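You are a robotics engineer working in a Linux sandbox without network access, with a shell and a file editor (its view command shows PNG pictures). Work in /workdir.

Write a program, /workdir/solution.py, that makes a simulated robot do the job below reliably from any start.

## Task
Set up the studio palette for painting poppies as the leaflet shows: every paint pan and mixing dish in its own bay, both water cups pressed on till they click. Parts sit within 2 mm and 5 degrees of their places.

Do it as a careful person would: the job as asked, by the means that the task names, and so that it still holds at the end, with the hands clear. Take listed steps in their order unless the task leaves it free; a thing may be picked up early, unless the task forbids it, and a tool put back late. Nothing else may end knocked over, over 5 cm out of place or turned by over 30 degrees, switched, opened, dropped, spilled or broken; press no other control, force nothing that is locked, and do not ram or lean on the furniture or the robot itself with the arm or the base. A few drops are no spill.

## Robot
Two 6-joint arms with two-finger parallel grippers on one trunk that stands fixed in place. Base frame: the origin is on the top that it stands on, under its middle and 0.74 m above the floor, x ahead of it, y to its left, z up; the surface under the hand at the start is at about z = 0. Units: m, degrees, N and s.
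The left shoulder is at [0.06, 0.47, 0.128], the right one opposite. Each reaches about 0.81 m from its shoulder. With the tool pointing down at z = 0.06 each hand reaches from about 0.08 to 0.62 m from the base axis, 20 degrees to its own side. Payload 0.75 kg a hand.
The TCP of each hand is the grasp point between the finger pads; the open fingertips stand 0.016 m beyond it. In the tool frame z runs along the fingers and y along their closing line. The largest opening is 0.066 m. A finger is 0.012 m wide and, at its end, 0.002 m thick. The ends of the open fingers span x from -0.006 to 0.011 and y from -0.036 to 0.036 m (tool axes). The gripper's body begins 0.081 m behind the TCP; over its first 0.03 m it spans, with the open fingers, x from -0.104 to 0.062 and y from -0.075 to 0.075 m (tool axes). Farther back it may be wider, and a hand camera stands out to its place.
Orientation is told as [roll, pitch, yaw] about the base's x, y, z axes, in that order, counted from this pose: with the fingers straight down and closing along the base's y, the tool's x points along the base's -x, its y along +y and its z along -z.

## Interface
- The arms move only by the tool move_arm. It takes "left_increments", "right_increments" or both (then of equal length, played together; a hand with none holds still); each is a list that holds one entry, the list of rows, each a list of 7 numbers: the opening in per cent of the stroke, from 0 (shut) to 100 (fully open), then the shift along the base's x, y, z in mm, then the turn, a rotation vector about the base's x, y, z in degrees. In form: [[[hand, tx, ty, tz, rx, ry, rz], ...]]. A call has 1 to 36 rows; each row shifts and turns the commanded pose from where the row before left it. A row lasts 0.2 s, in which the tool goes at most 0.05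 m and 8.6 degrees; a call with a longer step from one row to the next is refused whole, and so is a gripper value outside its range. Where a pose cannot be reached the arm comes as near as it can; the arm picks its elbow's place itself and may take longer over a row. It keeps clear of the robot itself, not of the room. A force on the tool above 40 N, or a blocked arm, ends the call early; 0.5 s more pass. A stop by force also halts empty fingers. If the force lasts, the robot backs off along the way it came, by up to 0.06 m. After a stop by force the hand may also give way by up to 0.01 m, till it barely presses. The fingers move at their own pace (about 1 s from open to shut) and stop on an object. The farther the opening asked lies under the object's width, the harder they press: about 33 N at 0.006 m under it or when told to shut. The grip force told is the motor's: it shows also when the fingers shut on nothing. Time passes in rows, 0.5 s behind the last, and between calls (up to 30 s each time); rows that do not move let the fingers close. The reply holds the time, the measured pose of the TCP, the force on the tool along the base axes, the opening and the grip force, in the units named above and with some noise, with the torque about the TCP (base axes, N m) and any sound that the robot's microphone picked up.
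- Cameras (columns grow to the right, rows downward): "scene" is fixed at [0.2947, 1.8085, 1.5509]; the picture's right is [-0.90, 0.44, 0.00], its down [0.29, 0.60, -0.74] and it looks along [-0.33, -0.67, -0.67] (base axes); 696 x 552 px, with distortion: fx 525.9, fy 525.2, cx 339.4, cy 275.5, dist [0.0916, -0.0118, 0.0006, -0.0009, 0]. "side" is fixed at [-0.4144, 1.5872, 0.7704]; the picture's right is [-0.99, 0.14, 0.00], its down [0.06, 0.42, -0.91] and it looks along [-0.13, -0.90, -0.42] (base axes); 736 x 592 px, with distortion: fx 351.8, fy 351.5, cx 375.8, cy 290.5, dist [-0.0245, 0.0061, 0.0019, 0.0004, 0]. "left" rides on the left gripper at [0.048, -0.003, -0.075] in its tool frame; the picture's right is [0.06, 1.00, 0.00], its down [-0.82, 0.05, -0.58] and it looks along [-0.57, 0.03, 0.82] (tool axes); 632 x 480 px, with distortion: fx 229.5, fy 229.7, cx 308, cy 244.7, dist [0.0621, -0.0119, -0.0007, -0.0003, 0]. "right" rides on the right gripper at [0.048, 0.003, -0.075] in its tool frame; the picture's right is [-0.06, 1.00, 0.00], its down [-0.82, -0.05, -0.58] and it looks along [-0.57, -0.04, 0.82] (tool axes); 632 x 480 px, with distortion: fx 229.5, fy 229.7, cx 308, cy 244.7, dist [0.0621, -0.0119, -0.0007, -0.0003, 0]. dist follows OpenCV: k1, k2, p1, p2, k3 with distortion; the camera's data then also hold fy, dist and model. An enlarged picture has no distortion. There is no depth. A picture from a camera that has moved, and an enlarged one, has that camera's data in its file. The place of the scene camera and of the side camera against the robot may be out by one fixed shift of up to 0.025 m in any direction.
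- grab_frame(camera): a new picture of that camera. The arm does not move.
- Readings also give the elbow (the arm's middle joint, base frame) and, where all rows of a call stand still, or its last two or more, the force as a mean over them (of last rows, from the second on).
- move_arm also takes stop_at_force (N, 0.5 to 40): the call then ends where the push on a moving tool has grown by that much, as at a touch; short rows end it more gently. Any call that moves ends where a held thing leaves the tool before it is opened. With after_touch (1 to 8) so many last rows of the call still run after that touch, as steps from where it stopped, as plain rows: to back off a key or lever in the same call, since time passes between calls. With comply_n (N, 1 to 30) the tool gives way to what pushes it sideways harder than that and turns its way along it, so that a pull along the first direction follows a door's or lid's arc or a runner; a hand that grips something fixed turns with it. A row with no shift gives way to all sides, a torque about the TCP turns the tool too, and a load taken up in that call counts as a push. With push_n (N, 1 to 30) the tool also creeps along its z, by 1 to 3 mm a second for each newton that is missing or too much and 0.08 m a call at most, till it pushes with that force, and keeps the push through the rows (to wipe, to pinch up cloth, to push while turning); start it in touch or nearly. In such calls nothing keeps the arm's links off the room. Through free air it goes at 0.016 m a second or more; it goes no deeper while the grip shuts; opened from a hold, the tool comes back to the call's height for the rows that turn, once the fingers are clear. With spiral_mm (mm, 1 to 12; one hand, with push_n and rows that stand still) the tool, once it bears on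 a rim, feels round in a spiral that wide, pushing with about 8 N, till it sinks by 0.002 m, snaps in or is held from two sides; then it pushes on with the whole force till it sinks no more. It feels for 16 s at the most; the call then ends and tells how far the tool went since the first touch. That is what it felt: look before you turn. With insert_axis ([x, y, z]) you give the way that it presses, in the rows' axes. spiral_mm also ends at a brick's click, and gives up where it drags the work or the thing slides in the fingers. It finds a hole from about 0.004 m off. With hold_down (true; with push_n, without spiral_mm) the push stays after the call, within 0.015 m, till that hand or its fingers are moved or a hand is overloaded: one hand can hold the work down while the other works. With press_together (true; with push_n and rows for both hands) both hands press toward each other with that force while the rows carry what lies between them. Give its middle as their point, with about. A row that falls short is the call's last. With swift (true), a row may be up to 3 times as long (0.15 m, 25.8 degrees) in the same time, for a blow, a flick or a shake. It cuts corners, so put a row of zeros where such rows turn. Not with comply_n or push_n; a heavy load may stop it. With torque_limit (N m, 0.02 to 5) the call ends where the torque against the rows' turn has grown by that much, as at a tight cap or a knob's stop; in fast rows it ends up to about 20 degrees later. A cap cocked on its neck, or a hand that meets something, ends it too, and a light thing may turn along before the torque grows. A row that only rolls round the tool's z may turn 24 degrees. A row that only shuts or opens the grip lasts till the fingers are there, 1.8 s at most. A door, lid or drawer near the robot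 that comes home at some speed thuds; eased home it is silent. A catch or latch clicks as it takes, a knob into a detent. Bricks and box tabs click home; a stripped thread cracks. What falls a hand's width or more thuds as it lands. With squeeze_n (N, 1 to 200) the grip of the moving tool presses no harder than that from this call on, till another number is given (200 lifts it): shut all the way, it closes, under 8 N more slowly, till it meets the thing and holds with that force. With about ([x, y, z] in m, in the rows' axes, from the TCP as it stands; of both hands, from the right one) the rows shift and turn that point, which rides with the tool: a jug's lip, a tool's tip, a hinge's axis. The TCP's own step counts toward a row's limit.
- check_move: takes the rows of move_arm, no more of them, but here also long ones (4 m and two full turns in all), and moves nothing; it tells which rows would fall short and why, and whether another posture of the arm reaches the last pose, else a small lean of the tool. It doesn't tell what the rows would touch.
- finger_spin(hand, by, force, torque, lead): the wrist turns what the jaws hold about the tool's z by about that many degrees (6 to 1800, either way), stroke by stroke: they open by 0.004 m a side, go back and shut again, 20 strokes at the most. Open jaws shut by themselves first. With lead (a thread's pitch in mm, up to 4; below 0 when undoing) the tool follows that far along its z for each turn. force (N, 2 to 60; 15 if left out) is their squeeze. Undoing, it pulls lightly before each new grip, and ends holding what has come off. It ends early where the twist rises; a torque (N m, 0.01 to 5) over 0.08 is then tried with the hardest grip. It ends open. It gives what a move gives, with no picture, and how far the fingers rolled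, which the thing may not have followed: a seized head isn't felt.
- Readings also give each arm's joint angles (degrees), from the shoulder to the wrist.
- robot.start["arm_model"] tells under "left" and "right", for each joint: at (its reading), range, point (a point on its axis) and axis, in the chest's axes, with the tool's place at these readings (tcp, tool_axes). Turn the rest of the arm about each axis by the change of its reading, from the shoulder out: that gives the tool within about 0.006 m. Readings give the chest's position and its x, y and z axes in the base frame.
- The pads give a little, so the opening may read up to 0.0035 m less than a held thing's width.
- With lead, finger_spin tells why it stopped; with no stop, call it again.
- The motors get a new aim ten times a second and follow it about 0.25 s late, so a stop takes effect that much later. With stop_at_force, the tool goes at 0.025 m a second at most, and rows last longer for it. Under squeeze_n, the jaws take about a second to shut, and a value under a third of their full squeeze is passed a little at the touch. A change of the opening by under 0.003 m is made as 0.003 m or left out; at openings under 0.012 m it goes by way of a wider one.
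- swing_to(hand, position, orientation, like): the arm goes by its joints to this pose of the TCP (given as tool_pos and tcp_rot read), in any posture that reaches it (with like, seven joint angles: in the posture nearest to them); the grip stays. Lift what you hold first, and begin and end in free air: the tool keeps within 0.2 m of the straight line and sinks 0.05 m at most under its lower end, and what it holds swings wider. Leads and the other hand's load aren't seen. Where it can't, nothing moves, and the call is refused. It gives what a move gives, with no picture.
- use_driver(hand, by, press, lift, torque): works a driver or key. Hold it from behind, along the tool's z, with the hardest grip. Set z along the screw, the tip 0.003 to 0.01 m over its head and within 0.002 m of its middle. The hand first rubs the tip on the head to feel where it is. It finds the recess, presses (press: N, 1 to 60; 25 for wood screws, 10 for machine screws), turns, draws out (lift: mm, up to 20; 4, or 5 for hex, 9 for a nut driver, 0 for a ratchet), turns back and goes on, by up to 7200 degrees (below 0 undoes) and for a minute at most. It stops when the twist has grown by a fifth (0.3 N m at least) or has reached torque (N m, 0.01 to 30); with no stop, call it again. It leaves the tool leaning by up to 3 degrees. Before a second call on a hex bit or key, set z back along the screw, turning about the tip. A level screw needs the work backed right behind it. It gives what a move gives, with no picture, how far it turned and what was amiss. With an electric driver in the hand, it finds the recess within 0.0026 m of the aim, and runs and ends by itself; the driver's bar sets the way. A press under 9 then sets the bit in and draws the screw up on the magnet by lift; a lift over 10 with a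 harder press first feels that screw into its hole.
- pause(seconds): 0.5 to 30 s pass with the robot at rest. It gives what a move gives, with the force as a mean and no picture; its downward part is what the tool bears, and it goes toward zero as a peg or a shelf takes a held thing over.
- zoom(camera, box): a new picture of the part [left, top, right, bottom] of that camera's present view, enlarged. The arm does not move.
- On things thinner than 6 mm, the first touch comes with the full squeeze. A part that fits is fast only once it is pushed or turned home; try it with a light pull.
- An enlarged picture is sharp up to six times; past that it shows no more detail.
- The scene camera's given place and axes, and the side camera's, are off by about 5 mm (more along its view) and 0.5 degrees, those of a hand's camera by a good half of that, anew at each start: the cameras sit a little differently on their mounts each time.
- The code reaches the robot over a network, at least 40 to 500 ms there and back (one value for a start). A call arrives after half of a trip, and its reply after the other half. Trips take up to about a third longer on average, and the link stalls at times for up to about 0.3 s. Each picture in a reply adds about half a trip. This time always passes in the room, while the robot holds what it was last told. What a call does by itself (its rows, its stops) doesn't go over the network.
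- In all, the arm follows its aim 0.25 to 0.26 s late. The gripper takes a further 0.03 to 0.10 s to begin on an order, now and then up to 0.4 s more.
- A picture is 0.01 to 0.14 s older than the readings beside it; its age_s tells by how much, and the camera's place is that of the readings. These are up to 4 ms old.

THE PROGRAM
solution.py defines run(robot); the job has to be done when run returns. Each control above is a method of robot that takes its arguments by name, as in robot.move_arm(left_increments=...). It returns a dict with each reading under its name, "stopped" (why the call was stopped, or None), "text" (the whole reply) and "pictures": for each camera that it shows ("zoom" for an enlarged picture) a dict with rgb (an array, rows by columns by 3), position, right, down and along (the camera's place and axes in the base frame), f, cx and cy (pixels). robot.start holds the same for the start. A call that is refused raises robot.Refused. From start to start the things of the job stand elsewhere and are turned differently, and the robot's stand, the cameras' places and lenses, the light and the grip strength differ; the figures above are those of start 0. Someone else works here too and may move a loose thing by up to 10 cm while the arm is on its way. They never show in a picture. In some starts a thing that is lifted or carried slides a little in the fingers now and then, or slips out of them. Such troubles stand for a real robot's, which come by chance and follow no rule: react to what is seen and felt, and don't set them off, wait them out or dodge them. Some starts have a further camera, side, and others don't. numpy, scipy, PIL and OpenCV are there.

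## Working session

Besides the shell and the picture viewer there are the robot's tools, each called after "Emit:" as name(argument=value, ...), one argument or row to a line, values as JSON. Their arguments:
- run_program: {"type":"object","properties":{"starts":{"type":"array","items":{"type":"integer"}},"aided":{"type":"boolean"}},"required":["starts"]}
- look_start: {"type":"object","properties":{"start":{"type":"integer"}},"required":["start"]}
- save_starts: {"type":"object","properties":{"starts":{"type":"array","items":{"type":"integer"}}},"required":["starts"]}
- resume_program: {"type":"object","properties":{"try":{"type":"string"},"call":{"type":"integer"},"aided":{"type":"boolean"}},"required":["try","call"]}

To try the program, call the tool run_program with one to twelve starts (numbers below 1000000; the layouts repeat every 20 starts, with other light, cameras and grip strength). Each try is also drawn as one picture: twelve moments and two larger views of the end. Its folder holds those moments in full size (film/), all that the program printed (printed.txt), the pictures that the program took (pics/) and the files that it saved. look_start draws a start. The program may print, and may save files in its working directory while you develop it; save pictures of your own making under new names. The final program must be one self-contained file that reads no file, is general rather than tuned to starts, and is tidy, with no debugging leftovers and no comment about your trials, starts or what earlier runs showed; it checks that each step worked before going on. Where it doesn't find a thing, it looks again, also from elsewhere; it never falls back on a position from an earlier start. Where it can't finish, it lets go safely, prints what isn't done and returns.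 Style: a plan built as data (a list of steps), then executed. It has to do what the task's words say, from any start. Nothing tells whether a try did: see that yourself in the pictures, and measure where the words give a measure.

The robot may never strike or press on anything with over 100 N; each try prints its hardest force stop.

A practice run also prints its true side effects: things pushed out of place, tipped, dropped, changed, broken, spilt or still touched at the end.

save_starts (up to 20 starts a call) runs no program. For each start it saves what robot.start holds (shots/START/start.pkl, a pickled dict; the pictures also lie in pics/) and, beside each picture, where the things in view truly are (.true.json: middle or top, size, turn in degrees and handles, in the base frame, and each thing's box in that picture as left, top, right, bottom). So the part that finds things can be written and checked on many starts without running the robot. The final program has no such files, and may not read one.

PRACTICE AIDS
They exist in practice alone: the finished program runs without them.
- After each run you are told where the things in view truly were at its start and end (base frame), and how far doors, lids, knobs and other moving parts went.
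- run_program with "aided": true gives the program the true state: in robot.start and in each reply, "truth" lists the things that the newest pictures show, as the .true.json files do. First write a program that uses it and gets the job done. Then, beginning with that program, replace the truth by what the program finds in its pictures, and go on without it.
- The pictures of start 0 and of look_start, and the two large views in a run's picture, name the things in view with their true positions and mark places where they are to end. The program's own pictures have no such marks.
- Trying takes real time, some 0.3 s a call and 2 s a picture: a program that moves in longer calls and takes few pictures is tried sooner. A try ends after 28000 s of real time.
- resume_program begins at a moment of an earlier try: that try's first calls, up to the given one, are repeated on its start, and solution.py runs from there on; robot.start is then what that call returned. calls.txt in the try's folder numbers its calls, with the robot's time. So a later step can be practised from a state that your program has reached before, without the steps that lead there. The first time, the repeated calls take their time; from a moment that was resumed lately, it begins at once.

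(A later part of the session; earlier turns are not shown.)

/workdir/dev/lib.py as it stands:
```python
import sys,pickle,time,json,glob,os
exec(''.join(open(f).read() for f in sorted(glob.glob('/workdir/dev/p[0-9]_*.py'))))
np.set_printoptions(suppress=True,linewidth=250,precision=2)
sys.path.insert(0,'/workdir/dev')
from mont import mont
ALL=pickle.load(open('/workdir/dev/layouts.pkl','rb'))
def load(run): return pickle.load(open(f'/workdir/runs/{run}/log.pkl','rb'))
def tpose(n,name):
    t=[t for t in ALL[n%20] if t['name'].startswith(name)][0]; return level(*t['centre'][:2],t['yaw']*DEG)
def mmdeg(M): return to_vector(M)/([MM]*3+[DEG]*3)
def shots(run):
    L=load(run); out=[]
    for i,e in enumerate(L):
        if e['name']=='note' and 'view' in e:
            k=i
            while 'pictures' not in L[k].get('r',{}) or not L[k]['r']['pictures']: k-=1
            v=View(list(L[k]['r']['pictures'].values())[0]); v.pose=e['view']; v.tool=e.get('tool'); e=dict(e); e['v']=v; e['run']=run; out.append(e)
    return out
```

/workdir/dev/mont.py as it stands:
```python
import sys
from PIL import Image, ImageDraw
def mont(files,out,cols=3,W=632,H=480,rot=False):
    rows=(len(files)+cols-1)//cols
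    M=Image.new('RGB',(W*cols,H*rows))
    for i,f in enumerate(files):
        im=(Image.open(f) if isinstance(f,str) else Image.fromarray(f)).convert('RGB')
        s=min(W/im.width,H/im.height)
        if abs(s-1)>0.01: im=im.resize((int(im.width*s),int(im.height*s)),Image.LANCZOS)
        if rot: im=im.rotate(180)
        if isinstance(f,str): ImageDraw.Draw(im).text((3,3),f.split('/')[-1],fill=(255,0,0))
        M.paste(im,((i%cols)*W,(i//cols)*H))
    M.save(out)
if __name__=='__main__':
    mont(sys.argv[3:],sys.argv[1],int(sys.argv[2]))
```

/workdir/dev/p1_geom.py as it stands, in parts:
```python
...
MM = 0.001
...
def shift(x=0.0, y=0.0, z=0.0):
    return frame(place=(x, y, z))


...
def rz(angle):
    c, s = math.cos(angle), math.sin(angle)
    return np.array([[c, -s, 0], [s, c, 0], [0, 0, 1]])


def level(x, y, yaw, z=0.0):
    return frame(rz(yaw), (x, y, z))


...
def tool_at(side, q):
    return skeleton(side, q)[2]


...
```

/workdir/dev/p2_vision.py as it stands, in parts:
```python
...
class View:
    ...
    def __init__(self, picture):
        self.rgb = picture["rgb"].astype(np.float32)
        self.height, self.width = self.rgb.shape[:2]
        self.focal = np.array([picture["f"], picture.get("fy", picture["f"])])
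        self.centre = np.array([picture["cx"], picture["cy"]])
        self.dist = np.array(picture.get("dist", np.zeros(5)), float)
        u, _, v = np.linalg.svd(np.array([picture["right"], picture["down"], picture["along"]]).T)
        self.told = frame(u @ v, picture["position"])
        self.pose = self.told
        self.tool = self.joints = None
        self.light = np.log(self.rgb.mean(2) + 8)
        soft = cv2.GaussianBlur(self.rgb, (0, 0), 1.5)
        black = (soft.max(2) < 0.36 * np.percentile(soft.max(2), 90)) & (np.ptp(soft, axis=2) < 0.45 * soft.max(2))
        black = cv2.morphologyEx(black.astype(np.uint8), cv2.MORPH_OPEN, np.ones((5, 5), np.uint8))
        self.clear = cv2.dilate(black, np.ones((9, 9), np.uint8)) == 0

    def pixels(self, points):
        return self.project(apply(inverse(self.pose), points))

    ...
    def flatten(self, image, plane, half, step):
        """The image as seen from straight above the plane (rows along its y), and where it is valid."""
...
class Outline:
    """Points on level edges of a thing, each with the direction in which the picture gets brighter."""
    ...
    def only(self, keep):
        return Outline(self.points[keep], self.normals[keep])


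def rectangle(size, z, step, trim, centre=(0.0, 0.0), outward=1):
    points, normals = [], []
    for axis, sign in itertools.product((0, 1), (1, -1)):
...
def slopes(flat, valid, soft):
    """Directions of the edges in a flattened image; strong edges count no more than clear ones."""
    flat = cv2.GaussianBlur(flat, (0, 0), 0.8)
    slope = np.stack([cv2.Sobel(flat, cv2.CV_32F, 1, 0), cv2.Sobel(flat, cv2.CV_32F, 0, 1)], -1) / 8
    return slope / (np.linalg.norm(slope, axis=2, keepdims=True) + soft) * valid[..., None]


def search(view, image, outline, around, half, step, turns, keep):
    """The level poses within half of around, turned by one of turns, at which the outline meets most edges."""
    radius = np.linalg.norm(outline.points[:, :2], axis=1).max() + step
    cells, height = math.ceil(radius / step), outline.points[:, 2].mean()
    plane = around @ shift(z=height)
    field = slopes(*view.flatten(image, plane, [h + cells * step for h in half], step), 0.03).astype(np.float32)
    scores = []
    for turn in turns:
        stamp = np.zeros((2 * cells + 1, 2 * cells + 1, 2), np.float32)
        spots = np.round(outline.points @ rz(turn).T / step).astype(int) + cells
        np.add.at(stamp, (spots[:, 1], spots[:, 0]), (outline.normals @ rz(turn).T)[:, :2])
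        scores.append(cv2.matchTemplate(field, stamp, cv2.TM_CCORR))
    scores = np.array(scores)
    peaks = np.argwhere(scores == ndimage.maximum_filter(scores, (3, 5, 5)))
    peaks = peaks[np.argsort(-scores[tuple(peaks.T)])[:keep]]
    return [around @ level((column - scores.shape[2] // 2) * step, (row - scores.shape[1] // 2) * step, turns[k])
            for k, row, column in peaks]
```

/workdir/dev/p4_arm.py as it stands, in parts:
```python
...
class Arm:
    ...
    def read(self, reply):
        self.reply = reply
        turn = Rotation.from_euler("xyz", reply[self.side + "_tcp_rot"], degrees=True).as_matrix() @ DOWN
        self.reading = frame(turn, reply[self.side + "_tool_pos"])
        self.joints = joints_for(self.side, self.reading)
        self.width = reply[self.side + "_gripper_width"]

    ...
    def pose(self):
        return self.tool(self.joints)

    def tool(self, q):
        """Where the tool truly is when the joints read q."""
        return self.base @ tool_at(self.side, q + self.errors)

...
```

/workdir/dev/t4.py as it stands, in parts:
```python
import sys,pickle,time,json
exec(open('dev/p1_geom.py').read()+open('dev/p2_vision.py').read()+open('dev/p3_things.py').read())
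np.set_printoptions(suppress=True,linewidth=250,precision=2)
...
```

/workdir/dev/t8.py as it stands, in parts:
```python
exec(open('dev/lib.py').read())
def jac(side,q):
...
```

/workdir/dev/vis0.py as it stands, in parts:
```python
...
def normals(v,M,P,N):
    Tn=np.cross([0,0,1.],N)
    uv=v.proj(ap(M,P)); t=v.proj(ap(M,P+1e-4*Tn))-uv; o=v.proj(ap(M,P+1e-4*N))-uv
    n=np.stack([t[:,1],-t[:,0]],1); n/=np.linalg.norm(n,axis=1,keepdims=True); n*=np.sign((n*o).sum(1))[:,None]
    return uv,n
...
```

Emit:
run_program(
  starts=[0,2,3,7,9,11,16,19],
  aided=true,
)

```text
start 0: the program ran to its end; ended at 139 s after 70 calls; force stops 0; side effects: none; picture: runs/012_start0/film.png
truly, at the start (base frame, m): studio palette middle [0.383, 0.02, 0.01], turned -2.0 degrees; scarlet paint pan middle [0.199, -0.344, 0.008], turned -144.0 degrees; rose paint pan middle [0.302, 0.255, 0.008], turned 39.0 degrees; sienna paint pan middle [0.296, 0.326, 0.008], turned 23.0 degrees; orange paint pan middle [0.244, -0.195, 0.008], turned -149.0 degrees; lemon paint pan middle [0.272, -0.11, 0.008], turned -76.0 degrees; grey paint pan middle [0.483, -0.426, 0.008], turned -149.0 degrees; ultramarine paint pan middle [0.438, -0.232, 0.008], turned 16.0 degrees; turquoise paint pan middle [0.2, 0.058, 0.008], turned -175.0 degrees; sap green paint pan middle [0.397, 0.176, 0.008], turned 149.0 degrees; violet paint pan middle [0.3, -0.171, 0.008], turned 82.0 degrees; plain mixing dish middle [0.414, 0.266, 0.008], turned 44.0 degrees; divided mixing dish middle [0.514, -0.333, 0.008], turned -85.0 degrees; clip-on water cup middle [0.442, 0.38, 0.019], turned 118.0 degrees; clip-on water cup middle [0.371, -0.144, 0.019], turned 65.0 degrees;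 palette leaflet middle [0.635, 0.029, 0.133], turned -89.0 degrees
truly, at the end (base frame, m): studio palette middle [0.383, 0.02, 0.01], turned -2.0 degrees; scarlet paint pan middle [0.199, -0.344, 0.008], turned -144.0 degrees; rose paint pan middle [0.302, 0.255, 0.008], turned 39.0 degrees; sienna paint pan middle [0.296, 0.326, 0.008], turned 23.0 degrees; orange paint pan middle [0.244, -0.195, 0.008], turned -149.0 degrees; lemon paint pan middle [0.272, -0.11, 0.008], turned -76.0 degrees; grey paint pan middle [0.483, -0.426, 0.008], turned -149.0 degrees; ultramarine paint pan middle [0.438, -0.232, 0.008], turned 16.0 degrees; turquoise paint pan middle [0.2, 0.058, 0.008], turned -175.0 degrees; sap green paint pan middle [0.397, 0.176, 0.008], turned 149.0 degrees; violet paint pan middle [0.3, -0.171, 0.008], turned 82.0 degrees; plain mixing dish middle [0.414, 0.266, 0.008], turned 44.0 degrees; divided mixing dish middle [0.514, -0.333, 0.008], turned -85.0 degrees; clip-on water cup middle [0.442, 0.38, 0.019], turned 118.0 degrees; clip-on water cup middle [0.371, -0.144, 0.019], turned 65.0 degrees; medium poppy stem middle [0.446, 0.452, 0.076], turned -90.0 degrees
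wide 0 807 1.0 1.24
first [-5.23 10.23  0.    0.    0.    0.34]
  sight 760 1.0
  sight 625 1.0
  sight 774 1.0
  sight 856 1.0
  sight 768 1.0
  sight 621 0.98
  sight 823 1.0
right errors [ 0.   -0.46 -0.21  4.   -1.   -0.04] mount [-2.36  0.23  3.24 -0.31  0.24  0.18] res [2.   0.52 0.84 0.97 1.2  1.83 1.33] play [0.2  0.63 0.39 0.42 0.17 0.28] bias [-0.   -0.77 -0.84  0.06  0.34  0.05]
  sight 840 1.0
  sight 640 1.0
  sight 802 0.99
  sight 856 1.0
  sight 788 0.98
  sight 665 0.99
  sight 831 1.0
left errors [ 0.   -0.03  0.19  1.8   3.53  1.29] mount [-1.32  0.54 -7.63 -0.04 -0.02  0.01] res [1.41 1.77 0.75 3.69 0.98 0.66 1.6 ] play [0.08 0.62 0.35 0.21 0.24 0.21] bias [ 0.02 -0.77 -0.4  -0.22  0.17 -0.  ]
final [-6.14  8.74  0.    0.    0.    0.75]

start 2: the program ran to its end; ended at 158 s after 70 calls; force stops 0; side effects: none; picture: runs/012_start2/film.png
truly, at the start (base frame, m): studio palette middle [0.425, -0.256, 0.01], turned -92.0 degrees; scarlet paint pan middle [0.184, -0.313, 0.008], turned 74.0 degrees; rose paint pan middle [0.165, 0.128, 0.008], turned 117.0 degrees; sienna paint pan middle [0.519, 0.07, 0.008], turned 72.0 degrees; orange paint pan middle [0.283, -0.486, 0.008], turned 42.0 degrees; lemon paint pan middle [0.395, -0.088, 0.008], turned 128.0 degrees; grey paint pan middle [0.294, -0.26, 0.008], turned -150.0 degrees; ultramarine paint pan middle [0.437, -0.479, 0.008], turned -162.0 degrees; turquoise paint pan middle [0.29, -0.095, 0.008], turned 43.0 degrees; sap green paint pan middle [0.266, 0.204, 0.008], turned -179.0 degrees; violet paint pan middle [0.571, -0.497, 0.008], turned 87.0 degrees; plain mixing dish middle [0.418, 0.031, 0.008], turned 59.0 degrees; divided mixing dish middle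 [0.173, -0.595, 0.008], turned 179.0 degrees; clip-on water cup middle [0.202, -0.121, 0.019], turned -12.0 degrees; clip-on water cup middle [0.286, -0.408, 0.019], turned -43.0 degrees; long poppy stem middle [0.446, 0.336, 0.093], turned -90.0 degrees
truly, at the end (base frame, m): studio palette middle [0.425, -0.256, 0.01], turned -92.0 degrees; scarlet paint pan middle [0.184, -0.313, 0.008], turned 74.0 degrees; rose paint pan middle [0.165, 0.128, 0.008], turned 117.0 degrees; sienna paint pan middle [0.519, 0.07, 0.008], turned 72.0 degrees; orange paint pan middle [0.283, -0.486, 0.008], turned 42.0 degrees; lemon paint pan middle [0.395, -0.088, 0.008], turned 128.0 degrees; grey paint pan middle [0.294, -0.26, 0.008], turned -150.0 degrees; ultramarine paint pan middle [0.437, -0.479, 0.008], turned -162.0 degrees; turquoise paint pan middle [0.29, -0.095, 0.008], turned 43.0 degrees; sap green paint pan middle [0.266, 0.204, 0.008], turned -179.0 degrees; violet paint pan middle [0.571, -0.497, 0.008], turned 87.0 degrees; plain mixing dish middle [0.418, 0.031, 0.008], turned 59.0 degrees; divided mixing dish middle [0.173, -0.595, 0.008], turned 179.0 degrees; clip-on water cup middle [0.202, -0.121, 0.019], turned -12.0 degrees; clip-on water cup middle [0.286, -0.408, 0.019], turned -43.0 degrees; long poppy stem middle [0.446, 0.336, 0.093], turned -90.0 degrees
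wide 0 814 1.0 0.69
first [ 8.17 12.07  0.    0.    0.    1.09]
  sight 790 0.95
  sight 667 0.98
  sight 727 0.99
  sight 757 0.93
  sight 780 0.99
  sight 626 0.94
  sight 806 1.0
right errors [ 0.    0.38 -0.59 -4.25 -0.34  2.55] mount [-1.64 -1.17  2.13  0.03 -0.06 -0.  ] res [0.41 1.25 0.55 1.08 1.   0.61 0.56] play [0.19 0.55 0.39 0.32 0.3  0.35] bias [ 0.34 -0.5  -0.45 -0.28 -0.54  0.48]
  sight 848 0.98
  sight 847 1.0
  sight 813 0.99
  sight 784 0.99
  sight 835 1.0
  sight 815 1.0
  sight 853 0.99
left errors [ 0.   -0.04 -0.05 -0.01 -0.58  2.45] mount [-1.11 -1.88  7.19  0.14  0.12  0.12] res [1.83 1.   0.57 0.79 0.59 1.37 1.2 ] play [0.11 0.79 0.31 0.29 0.17 0.27] bias [ 0.1  -1.22 -0.53  0.04 -0.17 -0.26]
final [10.71  8.93  0.    0.    0.   -1.58]

start 3: the program ran to its end; ended at 165 s after 76 calls; force stops 0; side effects: none; picture: runs/012_start3/film.png
truly, at the start (base frame, m): studio palette middle [0.195, -0.014, 0.01], turned -170.0 degrees; scarlet paint pan middle [0.287, -0.343, 0.008], turned -169.0 degrees; rose paint pan middle [0.471, -0.021, 0.008], turned 9.0 degrees; sienna paint pan middle [0.453, 0.126, 0.008], turned -10.0 degrees; orange paint pan middle [0.385, 0.012, 0.008], turned 136.0 degrees; lemon paint pan middle [0.496, 0.215, 0.008], turned -148.0 degrees; grey paint pan middle [0.49, -0.142, 0.008], turned -148.0 degrees; ultramarine paint pan middle [0.411, -0.266, 0.008], turned 173.0 degrees; turquoise paint pan middle [0.134, 0.199, 0.008], turned -45.0 degrees; sap green paint pan middle [0.228, 0.177, 0.008], turned -129.0 degrees; violet paint pan middle [0.284, -0.435, 0.008], turned 123.0 degrees; plain mixing dish middle [0.346, 0.367, 0.008], turned -20.0 degrees; divided mixing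 dish middle [0.512, -0.293, 0.008], turned 164.0 degrees; clip-on water cup middle [0.411, -0.097, 0.019], turned 9.0 degrees; clip-on water cup middle [0.354, -0.193, 0.019], turned -55.0 degrees; palette leaflet middle [0.642, -0.011, 0.133], turned -92.0 degrees
truly, at the end (base frame, m): studio palette middle [0.195, -0.014, 0.01], turned -170.0 degrees; scarlet paint pan middle [0.287, -0.343, 0.008], turned -169.0 degrees; rose paint pan middle [0.471, -0.021, 0.008], turned 9.0 degrees; sienna paint pan middle [0.453, 0.126, 0.008], turned -10.0 degrees; orange paint pan middle [0.385, 0.012, 0.008], turned 136.0 degrees; lemon paint pan middle [0.496, 0.215, 0.008], turned -148.0 degrees; grey paint pan middle [0.49, -0.142, 0.008], turned -148.0 degrees; ultramarine paint pan middle [0.411, -0.266, 0.008], turned 173.0 degrees; turquoise paint pan middle [0.134, 0.199, 0.008], turned -45.0 degrees; sap green paint pan middle [0.228, 0.177, 0.008], turned -129.0 degrees; violet paint pan middle [0.284, -0.435, 0.008], turned 123.0 degrees; plain mixing dish middle [0.346, 0.367, 0.008], turned -20.0 degrees; divided mixing dish middle [0.512, -0.293, 0.008], turned 164.0 degrees; clip-on water cup middle [0.411, -0.097, 0.019], turned 9.0 degrees; clip-on water cup middle [0.354, -0.193, 0.019], turned -55.0 degrees; medium poppy stem middle [0.446, 0.452, 0.076], turned -90.0 degrees
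wide 0 205 1.0 1.02
wide 1 627 0.25 0.77
wide 2 677 0.22 0.67
wide 3 810 1.0 0.72
first [-0.17  9.89  0.    0.    0.   -0.31]
  sight 826 1.0
  sight 686 1.0
  sight 705 1.0
  sight 817 1.0
  sight 739 1.0
  sight 726 1.0
  sight 767 1.0
right errors [ 0.   -0.09 -0.04 -2.1  -0.6   0.66] mount [-1.12  3.13 -2.44  0.34  0.08  0.07] res [0.72 0.58 0.65 0.74 1.14 1.19 1.3 ] play [0.14 0.49 0.39 0.24 0.19 0.25] bias [ 0.03 -0.6  -0.6  -0.02 -0.16  0.26]
  sight 842 1.0
  sight 723 0.99
  sight 671 0.97
  sight 805 0.99
  sight 750 0.99
  sight 730 0.98
  sight 733 0.99
left errors [ 0.    0.17  0.11 -0.76  0.07  2.5 ] mount [ 2.27 -0.33 -0.47 -0.09  0.11  0.09] res [1.34 2.27 0.81 0.94 0.46 0.91 1.31] play [0.15 0.61 0.45 0.32 0.2  0.29] bias [-0.03 -0.64 -0.32  0.21 -0.04 -0.38]
final [-6.67  5.62  0.    0.    0.   -0.9 ]

start 7: the program ran to its end; ended at 147 s after 70 calls; force stops 0; side effects: none; picture: runs/012_start7/film.png
truly, at the start (base frame, m): studio palette middle [0.388, 0.071, 0.01], turned -178.0 degrees; scarlet paint pan middle [0.374, -0.27, 0.008], turned 40.0 degrees; rose paint pan middle [0.169, 0.217, 0.008], turned -69.0 degrees; sienna paint pan middle [0.479, 0.269, 0.008], turned 78.0 degrees; orange paint pan middle [0.296, -0.072, 0.008], turned -67.0 degrees; lemon paint pan middle [0.477, 0.361, 0.008], turned -54.0 degrees; grey paint pan middle [0.574, -0.32, 0.008], turned -52.0 degrees; ultramarine paint pan middle [0.49, -0.386, 0.008], turned -92.0 degrees; turquoise paint pan middle [0.253, 0.279, 0.008], turned -9.0 degrees; sap green paint pan middle [0.226, 0.35, 0.008], turned 169.0 degrees; violet paint pan middle [0.185, 0.046, 0.008], turned 140.0 degrees; plain mixing dish middle [0.383, 0.277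, 0.008], turned -71.0 degrees; divided mixing dish middle [0.46, -0.185, 0.008], turned 25.0 degrees; clip-on water cup middle [0.628, 0.247, 0.019], turned 126.0 degrees; clip-on water cup middle [0.166, -0.257, 0.019], turned 137.0 degrees; medium poppy stem middle [0.446, 0.452, 0.076], turned -90.0 degrees
truly, at the end (base frame, m): studio palette middle [0.388, 0.071, 0.01], turned -178.0 degrees; scarlet paint pan middle [0.374, -0.27, 0.008], turned 40.0 degrees; rose paint pan middle [0.169, 0.217, 0.008], turned -69.0 degrees; sienna paint pan middle [0.479, 0.269, 0.008], turned 78.0 degrees; orange paint pan middle [0.296, -0.072, 0.008], turned -67.0 degrees; lemon paint pan middle [0.477, 0.361, 0.008], turned -54.0 degrees; grey paint pan middle [0.574, -0.32, 0.008], turned -52.0 degrees; ultramarine paint pan middle [0.49, -0.386, 0.008], turned -92.0 degrees; turquoise paint pan middle [0.253, 0.279, 0.008], turned -9.0 degrees; sap green paint pan middle [0.226, 0.35, 0.008], turned 169.0 degrees; violet paint pan middle [0.185, 0.046, 0.008], turned 140.0 degrees; plain mixing dish middle [0.383, 0.277, 0.008], turned -71.0 degrees; divided mixing dish middle [0.46, -0.185, 0.008], turned 25.0 degrees; clip-on water cup middle [0.628, 0.247, 0.019], turned 126.0 degrees; clip-on water cup middle [0.166, -0.257, 0.019], turned 137.0 degrees; medium poppy stem middle [0.446, 0.452, 0.076], turned -90.0 degrees
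wide 0 680 1.0 1.17
first [ 7.09 -0.67  0.    0.    0.    0.29]
  sight 820 1.0
  sight 728 1.0
  sight 732 0.98
  sight 856 1.0
  sight 787 1.0
  sight 732 1.0
  sight 801 1.0
right errors [ 0.   -0.46 -0.04 -0.57  1.4   1.07] mount [-0.6  -0.77  1.36 -0.18  0.38  0.27] res [1.04 1.11 0.63 1.04 0.84 0.91 1.38] play [0.17 0.72 0.4  0.43 0.3  0.27] bias [-0.16 -1.12 -0.37  0.31  0.15 -0.24]
  sight 804 0.99
  sight 715 1.0
  sight 748 1.0
  sight 847 1.0
  sight 768 1.0
  sight 719 0.98
  sight 797 1.0
left errors [ 0.    0.07 -0.02  2.21 -3.49  4.84] mount [ 0.53  0.3   0.74  0.04 -0.18 -0.08] res [1.13 2.5  1.52 2.6  1.42 0.8  0.59] play [0.15 0.53 0.32 0.38 0.26 0.31] bias [-0.17 -0.57 -0.51  0.06  0.09 -0.09]
final [ 3.71  1.82  0.    0.    0.   -0.84]

start 9: the program ran to its end; ended at 141 s after 70 calls; force stops 0; side effects: none; picture: runs/012_start9/film.png
truly, at the start (base frame, m): studio palette middle [0.333, -0.008, 0.01], turned -89.0 degrees; scarlet paint pan middle [0.162, -0.186, 0.008], turned -84.0 degrees; rose paint pan middle [0.458, 0.313, 0.008], turned -154.0 degrees; sienna paint pan middle [0.322, 0.273, 0.008], turned 140.0 degrees; orange paint pan middle [0.156, -0.033, 0.008], turned 93.0 degrees; lemon paint pan middle [0.391, 0.334, 0.008], turned -123.0 degrees; grey paint pan middle [0.145, -0.281, 0.008], turned -40.0 degrees; ultramarine paint pan middle [0.093, -0.071, 0.008], turned -88.0 degrees; turquoise paint pan middle [0.136, 0.115, 0.008], turned 132.0 degrees; sap green paint pan middle [0.046, 0.213, 0.008], turned 48.0 degrees; violet paint pan middle [0.179, -0.114, 0.008], turned -64.0 degrees; plain mixing dish middle [0.228, 0.316, 0.008], turned 3.0 degrees; divided mixing dish middle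 [0.272, -0.392, 0.008], turned 2.0 degrees; clip-on water cup middle [0.24, 0.173, 0.019], turned 25.0 degrees; clip-on water cup middle [0.333, -0.245, 0.019], turned -134.0 degrees; palette leaflet middle [0.545, -0.083, 0.133], turned -90.0 degrees
truly, at the end (base frame, m): studio palette middle [0.333, -0.008, 0.01], turned -89.0 degrees; scarlet paint pan middle [0.162, -0.186, 0.008], turned -84.0 degrees; rose paint pan middle [0.458, 0.313, 0.008], turned -154.0 degrees; sienna paint pan middle [0.322, 0.273, 0.008], turned 140.0 degrees; orange paint pan middle [0.156, -0.033, 0.008], turned 93.0 degrees; lemon paint pan middle [0.391, 0.334, 0.008], turned -123.0 degrees; grey paint pan middle [0.145, -0.281, 0.008], turned -40.0 degrees; ultramarine paint pan middle [0.093, -0.071, 0.008], turned -88.0 degrees; turquoise paint pan middle [0.136, 0.115, 0.008], turned 132.0 degrees; sap green paint pan middle [0.046, 0.213, 0.008], turned 48.0 degrees; violet paint pan middle [0.179, -0.114, 0.008], turned -64.0 degrees; plain mixing dish middle [0.228, 0.316, 0.008], turned 3.0 degrees; divided mixing dish middle [0.272, -0.392, 0.008], turned 2.0 degrees; clip-on water cup middle [0.24, 0.173, 0.019], turned 25.0 degrees; clip-on water cup middle [0.333, -0.245, 0.019], turned -134.0 degrees; long poppy stem middle [0.346, 0.536, 0.093], turned -90.0 degrees
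wide 0 648 0.99 1.1
first [ 4.18 10.63  0.    0.    0.   -0.66]
  sight 809 1.0
  sight 687 1.0
  sight 744 0.98
  sight 771 1.0
  sight 838 0.94
  sight 645 0.96
  sight 833 1.0
right errors [ 0.   -0.11 -0.39 -2.57 -1.73  0.24] mount [-2.2   1.77 -1.7   0.18  0.23  0.17] res [0.9  1.26 1.1  1.27 1.59 0.33 1.62] play [0.13 0.53 0.37 0.25 0.27 0.16] bias [-0.06 -0.82 -0.36  0.31  0.1   0.09]
  sight 719 1.0
  sight 736 1.0
  sight 681 0.99
  sight 738 1.0
  sight 834 0.97
  sight 733 0.97
  sight 810 1.0
left errors [ 0.   -0.28  0.18  1.54 -0.47 -0.06] mount [ 1.28 -4.22  1.62 -0.03  0.02  0.01] res [0.88 0.59 0.49 0.85 2.16 1.1  0.72] play [0.1  0.62 0.33 0.3  0.21 0.17] bias [ 0.1  -0.56 -0.58 -0.18  0.22  0.01]
final [ 6.55 14.87  0.    0.    0.   -1.41]

start 11: the program ran to its end; ended at 144 s after 70 calls; force stops 0; side effects: none; picture: runs/012_start11/film.png
truly, at the start (base frame, m): studio palette middle [0.365, -0.001, 0.01], turned 173.0 degrees; scarlet paint pan middle [0.372, -0.172, 0.008], turned -80.0 degrees; rose paint pan middle [0.121, 0.074, 0.008], turned -49.0 degrees; sienna paint pan middle [0.303, 0.149, 0.008], turned -112.0 degrees; orange paint pan middle [0.289, -0.183, 0.008], turned 0.0 degrees; lemon paint pan middle [0.282, 0.253, 0.008], turned -74.0 degrees; grey paint pan middle [0.379, -0.293, 0.008], turned 19.0 degrees; ultramarine paint pan middle [0.507, -0.317, 0.008], turned -67.0 degrees; turquoise paint pan middle [0.35, 0.24, 0.008], turned -71.0 degrees; sap green paint pan middle [0.335, 0.332, 0.008], turned 8.0 degrees; violet paint pan middle [0.459, -0.258, 0.008], turned -74.0 degrees; plain mixing dish middle [0.441, 0.258, 0.008], turned 65.0 degrees; divided mixing dish middle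 [0.599, -0.264, 0.008], turned 118.0 degrees; clip-on water cup middle [0.442, 0.163, 0.019], turned -92.0 degrees; clip-on water cup middle [0.299, -0.256, 0.019], turned -40.0 degrees; palette leaflet middle [0.634, 0.06, 0.133], turned -92.0 degrees
truly, at the end (base frame, m): studio palette middle [0.365, -0.001, 0.01], turned 173.0 degrees; scarlet paint pan middle [0.372, -0.172, 0.008], turned -80.0 degrees; rose paint pan middle [0.121, 0.074, 0.008], turned -49.0 degrees; sienna paint pan middle [0.303, 0.149, 0.008], turned -112.0 degrees; orange paint pan middle [0.289, -0.183, 0.008], turned 0.0 degrees; lemon paint pan middle [0.282, 0.253, 0.008], turned -74.0 degrees; grey paint pan middle [0.379, -0.293, 0.008], turned 19.0 degrees; ultramarine paint pan middle [0.507, -0.317, 0.008], turned -67.0 degrees; turquoise paint pan middle [0.35, 0.24, 0.008], turned -71.0 degrees; sap green paint pan middle [0.335, 0.332, 0.008], turned 8.0 degrees; violet paint pan middle [0.459, -0.258, 0.008], turned -74.0 degrees; plain mixing dish middle [0.441, 0.258, 0.008], turned 65.0 degrees; divided mixing dish middle [0.599, -0.264, 0.008], turned 118.0 degrees; clip-on water cup middle [0.442, 0.163, 0.019], turned -92.0 degrees; clip-on water cup middle [0.299, -0.256, 0.019], turned -40.0 degrees; medium poppy stem middle [0.446, 0.452, 0.076], turned -90.0 degrees
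wide 0 766 1.0 0.84
first [-1.85 -0.33  0.    0.    0.   -0.51]
  sight 825 1.0
  sight 704 1.0
  sight 760 0.99
  sight 856 1.0
  sight 791 1.0
  sight 732 0.99
  sight 805 0.99
right errors [ 0.   -0.34  0.12  2.3  -0.01 -0.46] mount [ 1.82  0.11 -7.49 -0.14 -0.16 -0.13] res [0.97 1.01 0.27 1.55 0.68 1.55 1.33] play [0.2  0.59 0.34 0.46 0.21 0.33] bias [ 0.21 -0.76 -0.39 -0.26 -0.07  0.44]
  sight 822 0.99
  sight 712 1.0
  sight 754 0.99
  sight 844 1.0
  sight 791 0.99
  sight 726 1.0
  sight 804 1.0
left errors [ 0.    0.21  0.01 -2.44 -2.55  4.63] mount [ 1.54 -1.05  2.44  0.15  0.13  0.13] res [1.3  1.37 1.18 1.54 1.   1.35 0.65] play [0.12 0.66 0.31 0.19 0.23 0.26] bias [-0.08 -0.75 -0.37  0.01  0.01 -0.25]
final [ 4.98 -5.12  0.    0.    0.    0.3 ]

start 16: the program ran to its end; ended at 142 s after 70 calls; force stops 0; side effects: none; picture: runs/012_start16/film.png
truly, at the start (base frame, m): studio palette middle [0.426, -0.064, 0.01], turned -95.0 degrees; scarlet paint pan middle [0.474, -0.29, 0.008], turned 70.0 degrees; rose paint pan middle [0.472, 0.364, 0.008], turned 144.0 degrees; sienna paint pan middle [0.193, 0.116, 0.008], turned 165.0 degrees; orange paint pan middle [0.232, -0.27, 0.008], turned 115.0 degrees; lemon paint pan middle [0.366, 0.126, 0.008], turned 83.0 degrees; grey paint pan middle [0.393, -0.286, 0.008], turned 140.0 degrees; ultramarine paint pan middle [0.347, -0.361, 0.008], turned 178.0 degrees; turquoise paint pan middle [0.283, 0.261, 0.008], turned -152.0 degrees; sap green paint pan middle [0.411, 0.392, 0.008], turned -171.0 degrees; violet paint pan middle [0.164, -0.351, 0.008], turned 153.0 degrees; plain mixing dish middle [0.205, -0.038, 0.008], turned 50.0 degrees; divided mixing dish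 middle [0.565, -0.305, 0.008], turned 111.0 degrees; clip-on water cup middle [0.449, 0.127, 0.019], turned 156.0 degrees; clip-on water cup middle [0.233, -0.14, 0.019], turned -113.0 degrees; palette leaflet middle [0.64, -0.014, 0.133], turned -90.0 degrees
truly, at the end (base frame, m): studio palette middle [0.426, -0.064, 0.01], turned -95.0 degrees; scarlet paint pan middle [0.474, -0.29, 0.008], turned 70.0 degrees; rose paint pan middle [0.472, 0.364, 0.008], turned 144.0 degrees; sienna paint pan middle [0.193, 0.116, 0.008], turned 165.0 degrees; orange paint pan middle [0.232, -0.27, 0.008], turned 115.0 degrees; lemon paint pan middle [0.366, 0.126, 0.008], turned 83.0 degrees; grey paint pan middle [0.393, -0.286, 0.008], turned 140.0 degrees; ultramarine paint pan middle [0.347, -0.361, 0.008], turned 178.0 degrees; turquoise paint pan middle [0.283, 0.261, 0.008], turned -152.0 degrees; sap green paint pan middle [0.411, 0.392, 0.008], turned -171.0 degrees; violet paint pan middle [0.164, -0.351, 0.008], turned 153.0 degrees; plain mixing dish middle [0.205, -0.038, 0.008], turned 50.0 degrees; divided mixing dish middle [0.565, -0.305, 0.008], turned 111.0 degrees; clip-on water cup middle [0.449, 0.127, 0.019], turned 156.0 degrees; clip-on water cup middle [0.233, -0.14, 0.019], turned -113.0 degrees; medium poppy stem middle [0.446, 0.452, 0.076], turned -90.0 degrees
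wide 0 705 1.0 0.94
first [ 9.85 11.36  0.    0.    0.   -4.19]
  sight 813 1.0
  sight 745 1.0
  sight 745 0.98
  sight 818 0.98
  sight 851 0.98
  sight 642 0.96
  sight 834 0.99
right errors [ 0.   -0.43 -0.15 -1.63 -0.71 -3.55] mount [ 1.18 -0.28 -4.01  0.36  0.01 -0.04] res [0.68 0.78 1.02 2.73 1.26 0.71 1.29] play [0.16 0.59 0.39 0.37 0.28 0.23] bias [-0.14 -0.64 -0.58  0.13  0.18  0.11]
  sight 769 0.99
  sight 756 1.0
  sight 678 0.99
  sight 765 0.96
  sight 845 1.0
  sight 732 1.0
  sight 807 0.99
left errors [ 0.   -0.16 -0.36 -1.02  0.38 -0.99] mount [-2.92  1.12 -0.1  -0.03  0.19  0.13] res [1.16 0.59 0.76 0.75 0.83 1.35 0.81] play [0.12 0.76 0.28 0.3  0.14 0.26] bias [ 0.31 -1.04 -0.33 -0.48  0.09  0.49]
final [ 5.19  8.3   0.    0.    0.   -0.96]

start 19: the program ran to its end; ended at 159 s after 70 calls; force stops 0; side effects: none; picture: runs/012_start19/film.png
truly, at the start (base frame, m): studio palette middle [0.364, 0.007, 0.01], turned 179.0 degrees; scarlet paint pan middle [0.38, -0.35, 0.008], turned -173.0 degrees; rose paint pan middle [0.106, 0.106, 0.008], turned -109.0 degrees; sienna paint pan middle [0.395, 0.381, 0.008], turned 59.0 degrees; orange paint pan middle [0.421, -0.439, 0.008], turned 123.0 degrees; lemon paint pan middle [0.43, 0.142, 0.008], turned -130.0 degrees; grey paint pan middle [0.542, -0.258, 0.008], turned -114.0 degrees; ultramarine paint pan middle [0.256, -0.295, 0.008], turned -121.0 degrees; turquoise paint pan middle [0.24, 0.277, 0.008], turned 37.0 degrees; sap green paint pan middle [0.366, 0.166, 0.008], turned 12.0 degrees; violet paint pan middle [0.367, -0.122, 0.008], turned 80.0 degrees; plain mixing dish middle [0.502, 0.384, 0.008], turned -3.0 degrees; divided mixing dish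 middle [0.33, -0.195, 0.008], turned -24.0 degrees; clip-on water cup middle [0.319, 0.273, 0.019], turned -133.0 degrees; clip-on water cup middle [0.425, -0.191, 0.019], turned -124.0 degrees; medium poppy stem middle [0.446, 0.452, 0.076], turned -90.0 degrees
truly, at the end (base frame, m): studio palette middle [0.364, 0.007, 0.01], turned 179.0 degrees; scarlet paint pan middle [0.38, -0.35, 0.008], turned -173.0 degrees; rose paint pan middle [0.106, 0.106, 0.008], turned -109.0 degrees; sienna paint pan middle [0.395, 0.381, 0.008], turned 59.0 degrees; orange paint pan middle [0.421, -0.439, 0.008], turned 123.0 degrees; lemon paint pan middle [0.43, 0.142, 0.008], turned -130.0 degrees; grey paint pan middle [0.542, -0.258, 0.008], turned -114.0 degrees; ultramarine paint pan middle [0.256, -0.295, 0.008], turned -121.0 degrees; turquoise paint pan middle [0.24, 0.277, 0.008], turned 37.0 degrees; sap green paint pan middle [0.366, 0.166, 0.008], turned 12.0 degrees; violet paint pan middle [0.367, -0.122, 0.008], turned 80.0 degrees; plain mixing dish middle [0.502, 0.384, 0.008], turned -3.0 degrees; divided mixing dish middle [0.33, -0.195, 0.008], turned -24.0 degrees; clip-on water cup middle [0.319, 0.273, 0.019], turned -133.0 degrees; clip-on water cup middle [0.425, -0.191, 0.019], turned -124.0 degrees; long poppy stem middle [0.446, 0.536, 0.093], turned -90.0 degrees
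wide 0 779 1.0 0.85
first [2.56 6.64 0.   0.   0.   4.74]
  sight 823 1.0
  sight 741 1.0
  sight 741 0.99
  sight 856 1.0
  sight 785 1.0
  sight 744 1.0
  sight 803 1.0
right errors [ 0.   -0.52 -0.43 -3.53 -1.16  5.79] mount [-2.1  -0.86 -1.39 -0.06  0.07  0.11] res [1.57 0.81 0.65 0.95 0.94 1.7  1.48] play [0.12 0.59 0.3  0.22 0.25 0.21] bias [ 0.01 -0.67 -0.61  0.06  0.17  0.31]
  sight 842 0.67
bad view 842 0.67
  sight 708 1.0
  sight 754 0.99
  sight 856 1.0
  sight 796 1.0
  sight 727 0.99
  sight 807 0.99
left errors [ 0.   -0.14 -0.73 -0.33  3.69  3.07] mount [-1.18 -1.47 -0.66  0.17 -0.1  -0.03] res [2.6  2.51 1.99 1.51 0.85 0.61] play [0.18 0.62 0.34 0.36 0.24 0.33] bias [ 0.12 -0.72 -0.36 -0.2   0.08  0.21]
final [-16.08   9.77   0.     0.     0.    -1.69]
```

```bash
cd /workdir; cat >> dev/lib.py <<'EOF'
def survey_views(run,kinds=('calib','survey')):
    L=load(run); cal={e['cal'][0]:e['cal'] for e in L if 'cal' in e}; pal=[e['pal'] for e in L if 'cal' in e][-1]; out=[]
    for e in shots(run):
        if e['what'] in kinds:
            s,base,err,mount,cam=cal[e['side']]; v=e['v']
            if 'joints' in e: v.tool=base@tool_at(s,e['joints']+err); v.pose=v.tool@cam@mount
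            out.append(v)
    return out,pal
RUNS12=[f'012_start{n}' for n in (0,2,3,7,9,11,16,19)]
EOF
cat > dev/t9.py <<'EOF'
exec(open('dev/lib.py').read())
ims=[]
for run in ('012_start2','012_start19'):
    V,pal=survey_views(run); t0=time.time(); st=[]
    for v in V:
        lg=np.log(v.rgb+8); f,ok=v.flatten(lg,shift(.37,-.05,.016),(.41,.65),2*MM)
        xs,ys=np.meshgrid(np.arange(f.shape[1])*.002-.04,np.arange(f.shape[0])*.002-.7); e=v.pose[:3,3]
        slant=np.hypot(xs-e[0],ys-e[1])/e[2]; ok&=slant<1.1
        f=f-np.median(f[ok&(xs<.5)&(xs>.1)],axis=0); f[~ok]=np.nan; st.append(f)
    st=np.array(st); m=np.nanmedian(st,0); print(time.time()-t0)
    n=(~np.isnan(st[...,0])).sum(0)
    im=np.nan_to_num(np.exp(m)*150).clip(0,255).astype(np.uint8); ims.append(np.ascontiguousarray(im.transpose(1,0,2)[::-1,::-1]))
    ims.append(np.ascontiguousarray(np.repeat((n*25).clip(0,255).astype(np.uint8).T[::-1,::-1,None],3,2)))
mont(ims,'v/a.png',2,W=976,H=616)
EOF
python3 dev/t9.py 2>/dev/null
```

```text
1.8532013893127441
1.590144395828247
```

View /workdir/v/a.png

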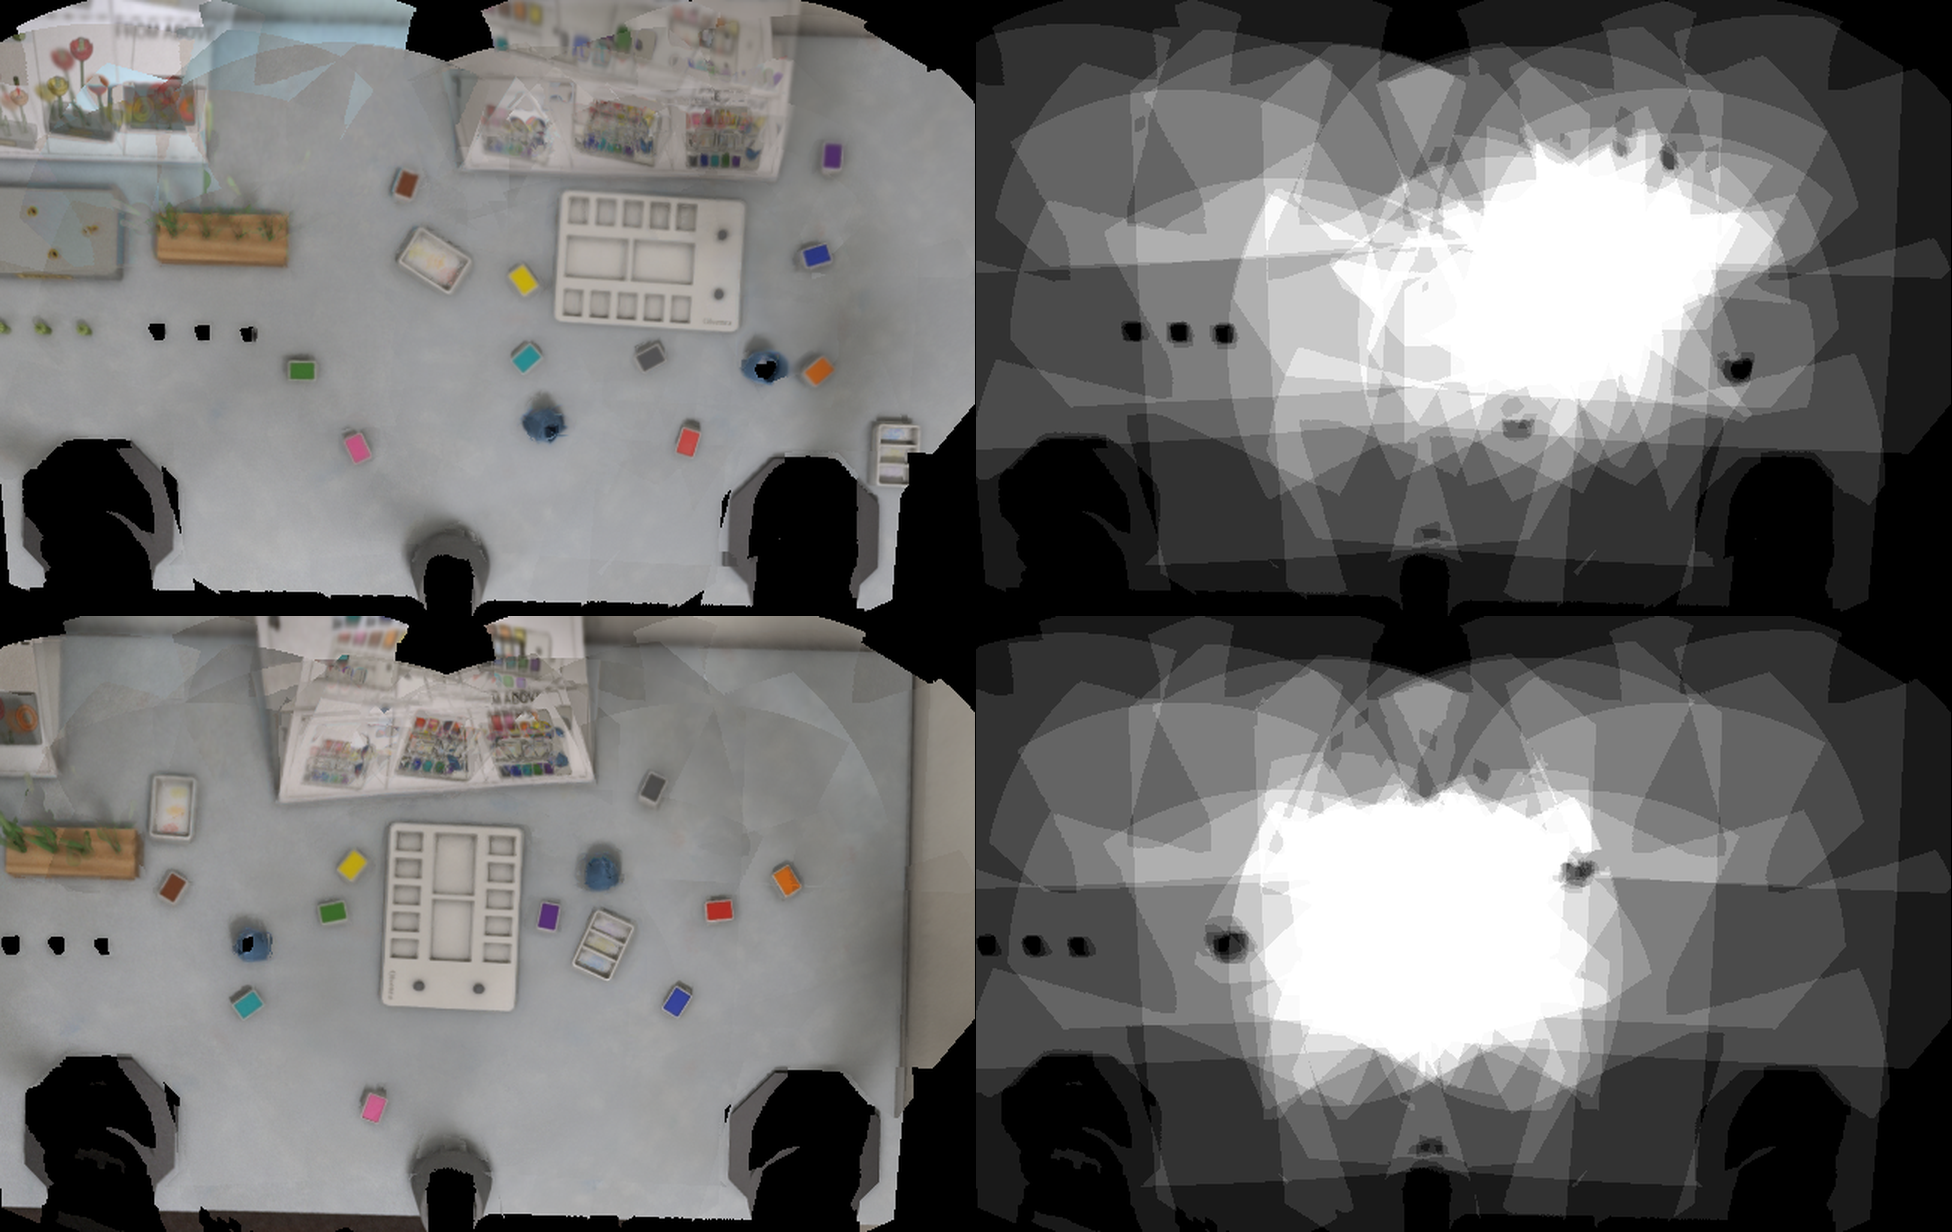

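```bash
cd /workdir; python3 - <<'EOF'
s=open('dev/p2_vision.py').read()
old=s[s.index("        self.light = np.log"):s.index("    def pixels")]
new='''        self.colour = np.log(self.rgb + 8)
        self.light = np.log(self.rgb.mean(2) + 8)
        soft = cv2.GaussianBlur(self.rgb, (0, 0), 1.5)
        black = (soft.max(2) < 0.36 * np.percentile(soft.max(2), 90)) & (np.ptp(soft, axis=2) < 0.45 * soft.max(2))
        black = ndimage.binary_opening(black, np.ones((5, 5)))
        fingers = ndimage.binary_fill_holes(~black) == 0
        self.clear = cv2.dilate(fingers.astype(np.uint8), np.ones((9, 9), np.uint8)) == 0

'''
s=s.replace(old,new)
old=s[s.index("def search("):]
new='''def matches(flat, valid, outline, step, turns, keep):
    """Where in a flattened image the outline meets most edges: (share met, level pose about the image's middle)."""
    field, cells = slopes(flat, valid, 0.03).astype(np.float32), outline.cells(step)
    scores = []
    for turn in turns:
        stamp = np.zeros((2 * cells + 1, 2 * cells + 1, 2), np.float32)
        spots = np.round(outline.points @ rz(turn).T / step).astype(int) + cells
        np.add.at(stamp, (spots[:, 1], spots[:, 0]), (outline.normals @ rz(turn).T)[:, :2])
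        scores.append(cv2.matchTemplate(field, stamp, cv2.TM_CCORR) / len(spots))
    best, turn = np.max(scores, 0), np.take(turns, np.argmax(scores, 0))
    peaks = np.argwhere(best == ndimage.maximum_filter(best, 7))
    return [(best[row, column], level((column - best.shape[1] // 2) * step, (row - best.shape[0] // 2) * step,
                                      turn[row, column]))
            for row, column in peaks[np.argsort(-best[tuple(peaks.T)])[:keep]]]


def search(view, image, outline, around, half, step, turns, keep):
    """The poses within half of around, turned by one of turns, at which the outline best meets the picture."""
    plane = around @ shift(z=outline.points[:, 2].mean())
    flat, valid = view.flatten(image, plane, [h + outline.cells(step) * step for h in half], step)
    return [around @ pose for _, pose in matches(flat, valid, outline, step, turns, keep)]

'''
s=s.replace(old,new)
s=s.replace('''        return Outline(self.points[keep], self.normals[keep])
''','''        return Outline(self.points[keep], self.normals[keep])

    def cells(self, step):
        return math.ceil(np.linalg.norm(self.points[:, :2], axis=1).max() / step) + 1
''')
open('dev/p2_vision.py','w').write(s)
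EOF
cat > dev/t9.py <<'EOF'
exec(open('dev/lib.py').read())
for run in ('012_start2','012_start19','012_start9'):
    V,pal=survey_views(run); o=[]
    for v in V:
        f,ok=v.flatten(v.colour,pal@shift(z=.013),(.12,.085),2*MM)
        if ok[8:80,100:118].mean()>.9: c=np.median(f[8:80,100:118].reshape(-1,3),0); o.append([c.mean(),c[0]-c[1],c[2]-c[1]])
    print(np.array(o).T)
v=V[3]; mont([v.rgb.astype(np.uint8),(v.clear*255).astype(np.uint8)]+[x for e in shots('011_start9')[1:2] for x in (e['v'].rgb.astype(np.uint8),(e['v'].clear*255).astype(np.uint8))],'v/a.png',4,W=400,H=300)
EOF
python3 dev/t9.py
```

```text
[[ 5.21  5.33  5.13  5.31  5.17  5.32  5.48  5.41  5.32  5.35  5.33  5.35  5.42  5.37  5.3   5.37]
 [ 0.05  0.05  0.06  0.05  0.05  0.05  0.05  0.05  0.05  0.05  0.05  0.06  0.05  0.05  0.05  0.05]
 [-0.17 -0.16 -0.19 -0.16 -0.17 -0.16 -0.15 -0.15 -0.15 -0.15 -0.15 -0.15 -0.15 -0.15 -0.15 -0.15]]
[[ 5.21  5.33  5.17  5.19  5.22  5.29  5.25  5.23  5.23  5.27  5.24  5.2   5.23  5.25  5.23  5.2   5.24  5.2 ]
 [ 0.04  0.04  0.04  0.04  0.04  0.04  0.04  0.04  0.04  0.11  0.11  0.11  0.11  0.11  0.11  0.11  0.11  0.11]
 [-0.17 -0.17 -0.17 -0.17 -0.17 -0.17 -0.17 -0.17 -0.17 -0.21 -0.21 -0.21 -0.21 -0.21 -0.21 -0.21 -0.21 -0.21]]
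[[ 5.27  5.33  5.28  5.34  5.38  5.35  5.39  5.35  5.4   5.35  5.24  5.34  5.25  5.34  5.25  5.3   5.28  5.25  5.21  5.26]
 [ 0.02  0.02  0.02  0.02  0.02  0.02  0.02  0.02  0.02  0.02  0.06  0.06  0.06  0.06  0.06  0.06  0.06  0.06  0.06  0.06]
 [-0.12 -0.11 -0.11 -0.11 -0.11 -0.11 -0.11 -0.11 -0.12 -0.12 -0.13 -0.14 -0.14 -0.13 -0.14 -0.14 -0.14 -0.14 -0.14 -0.14]]
```

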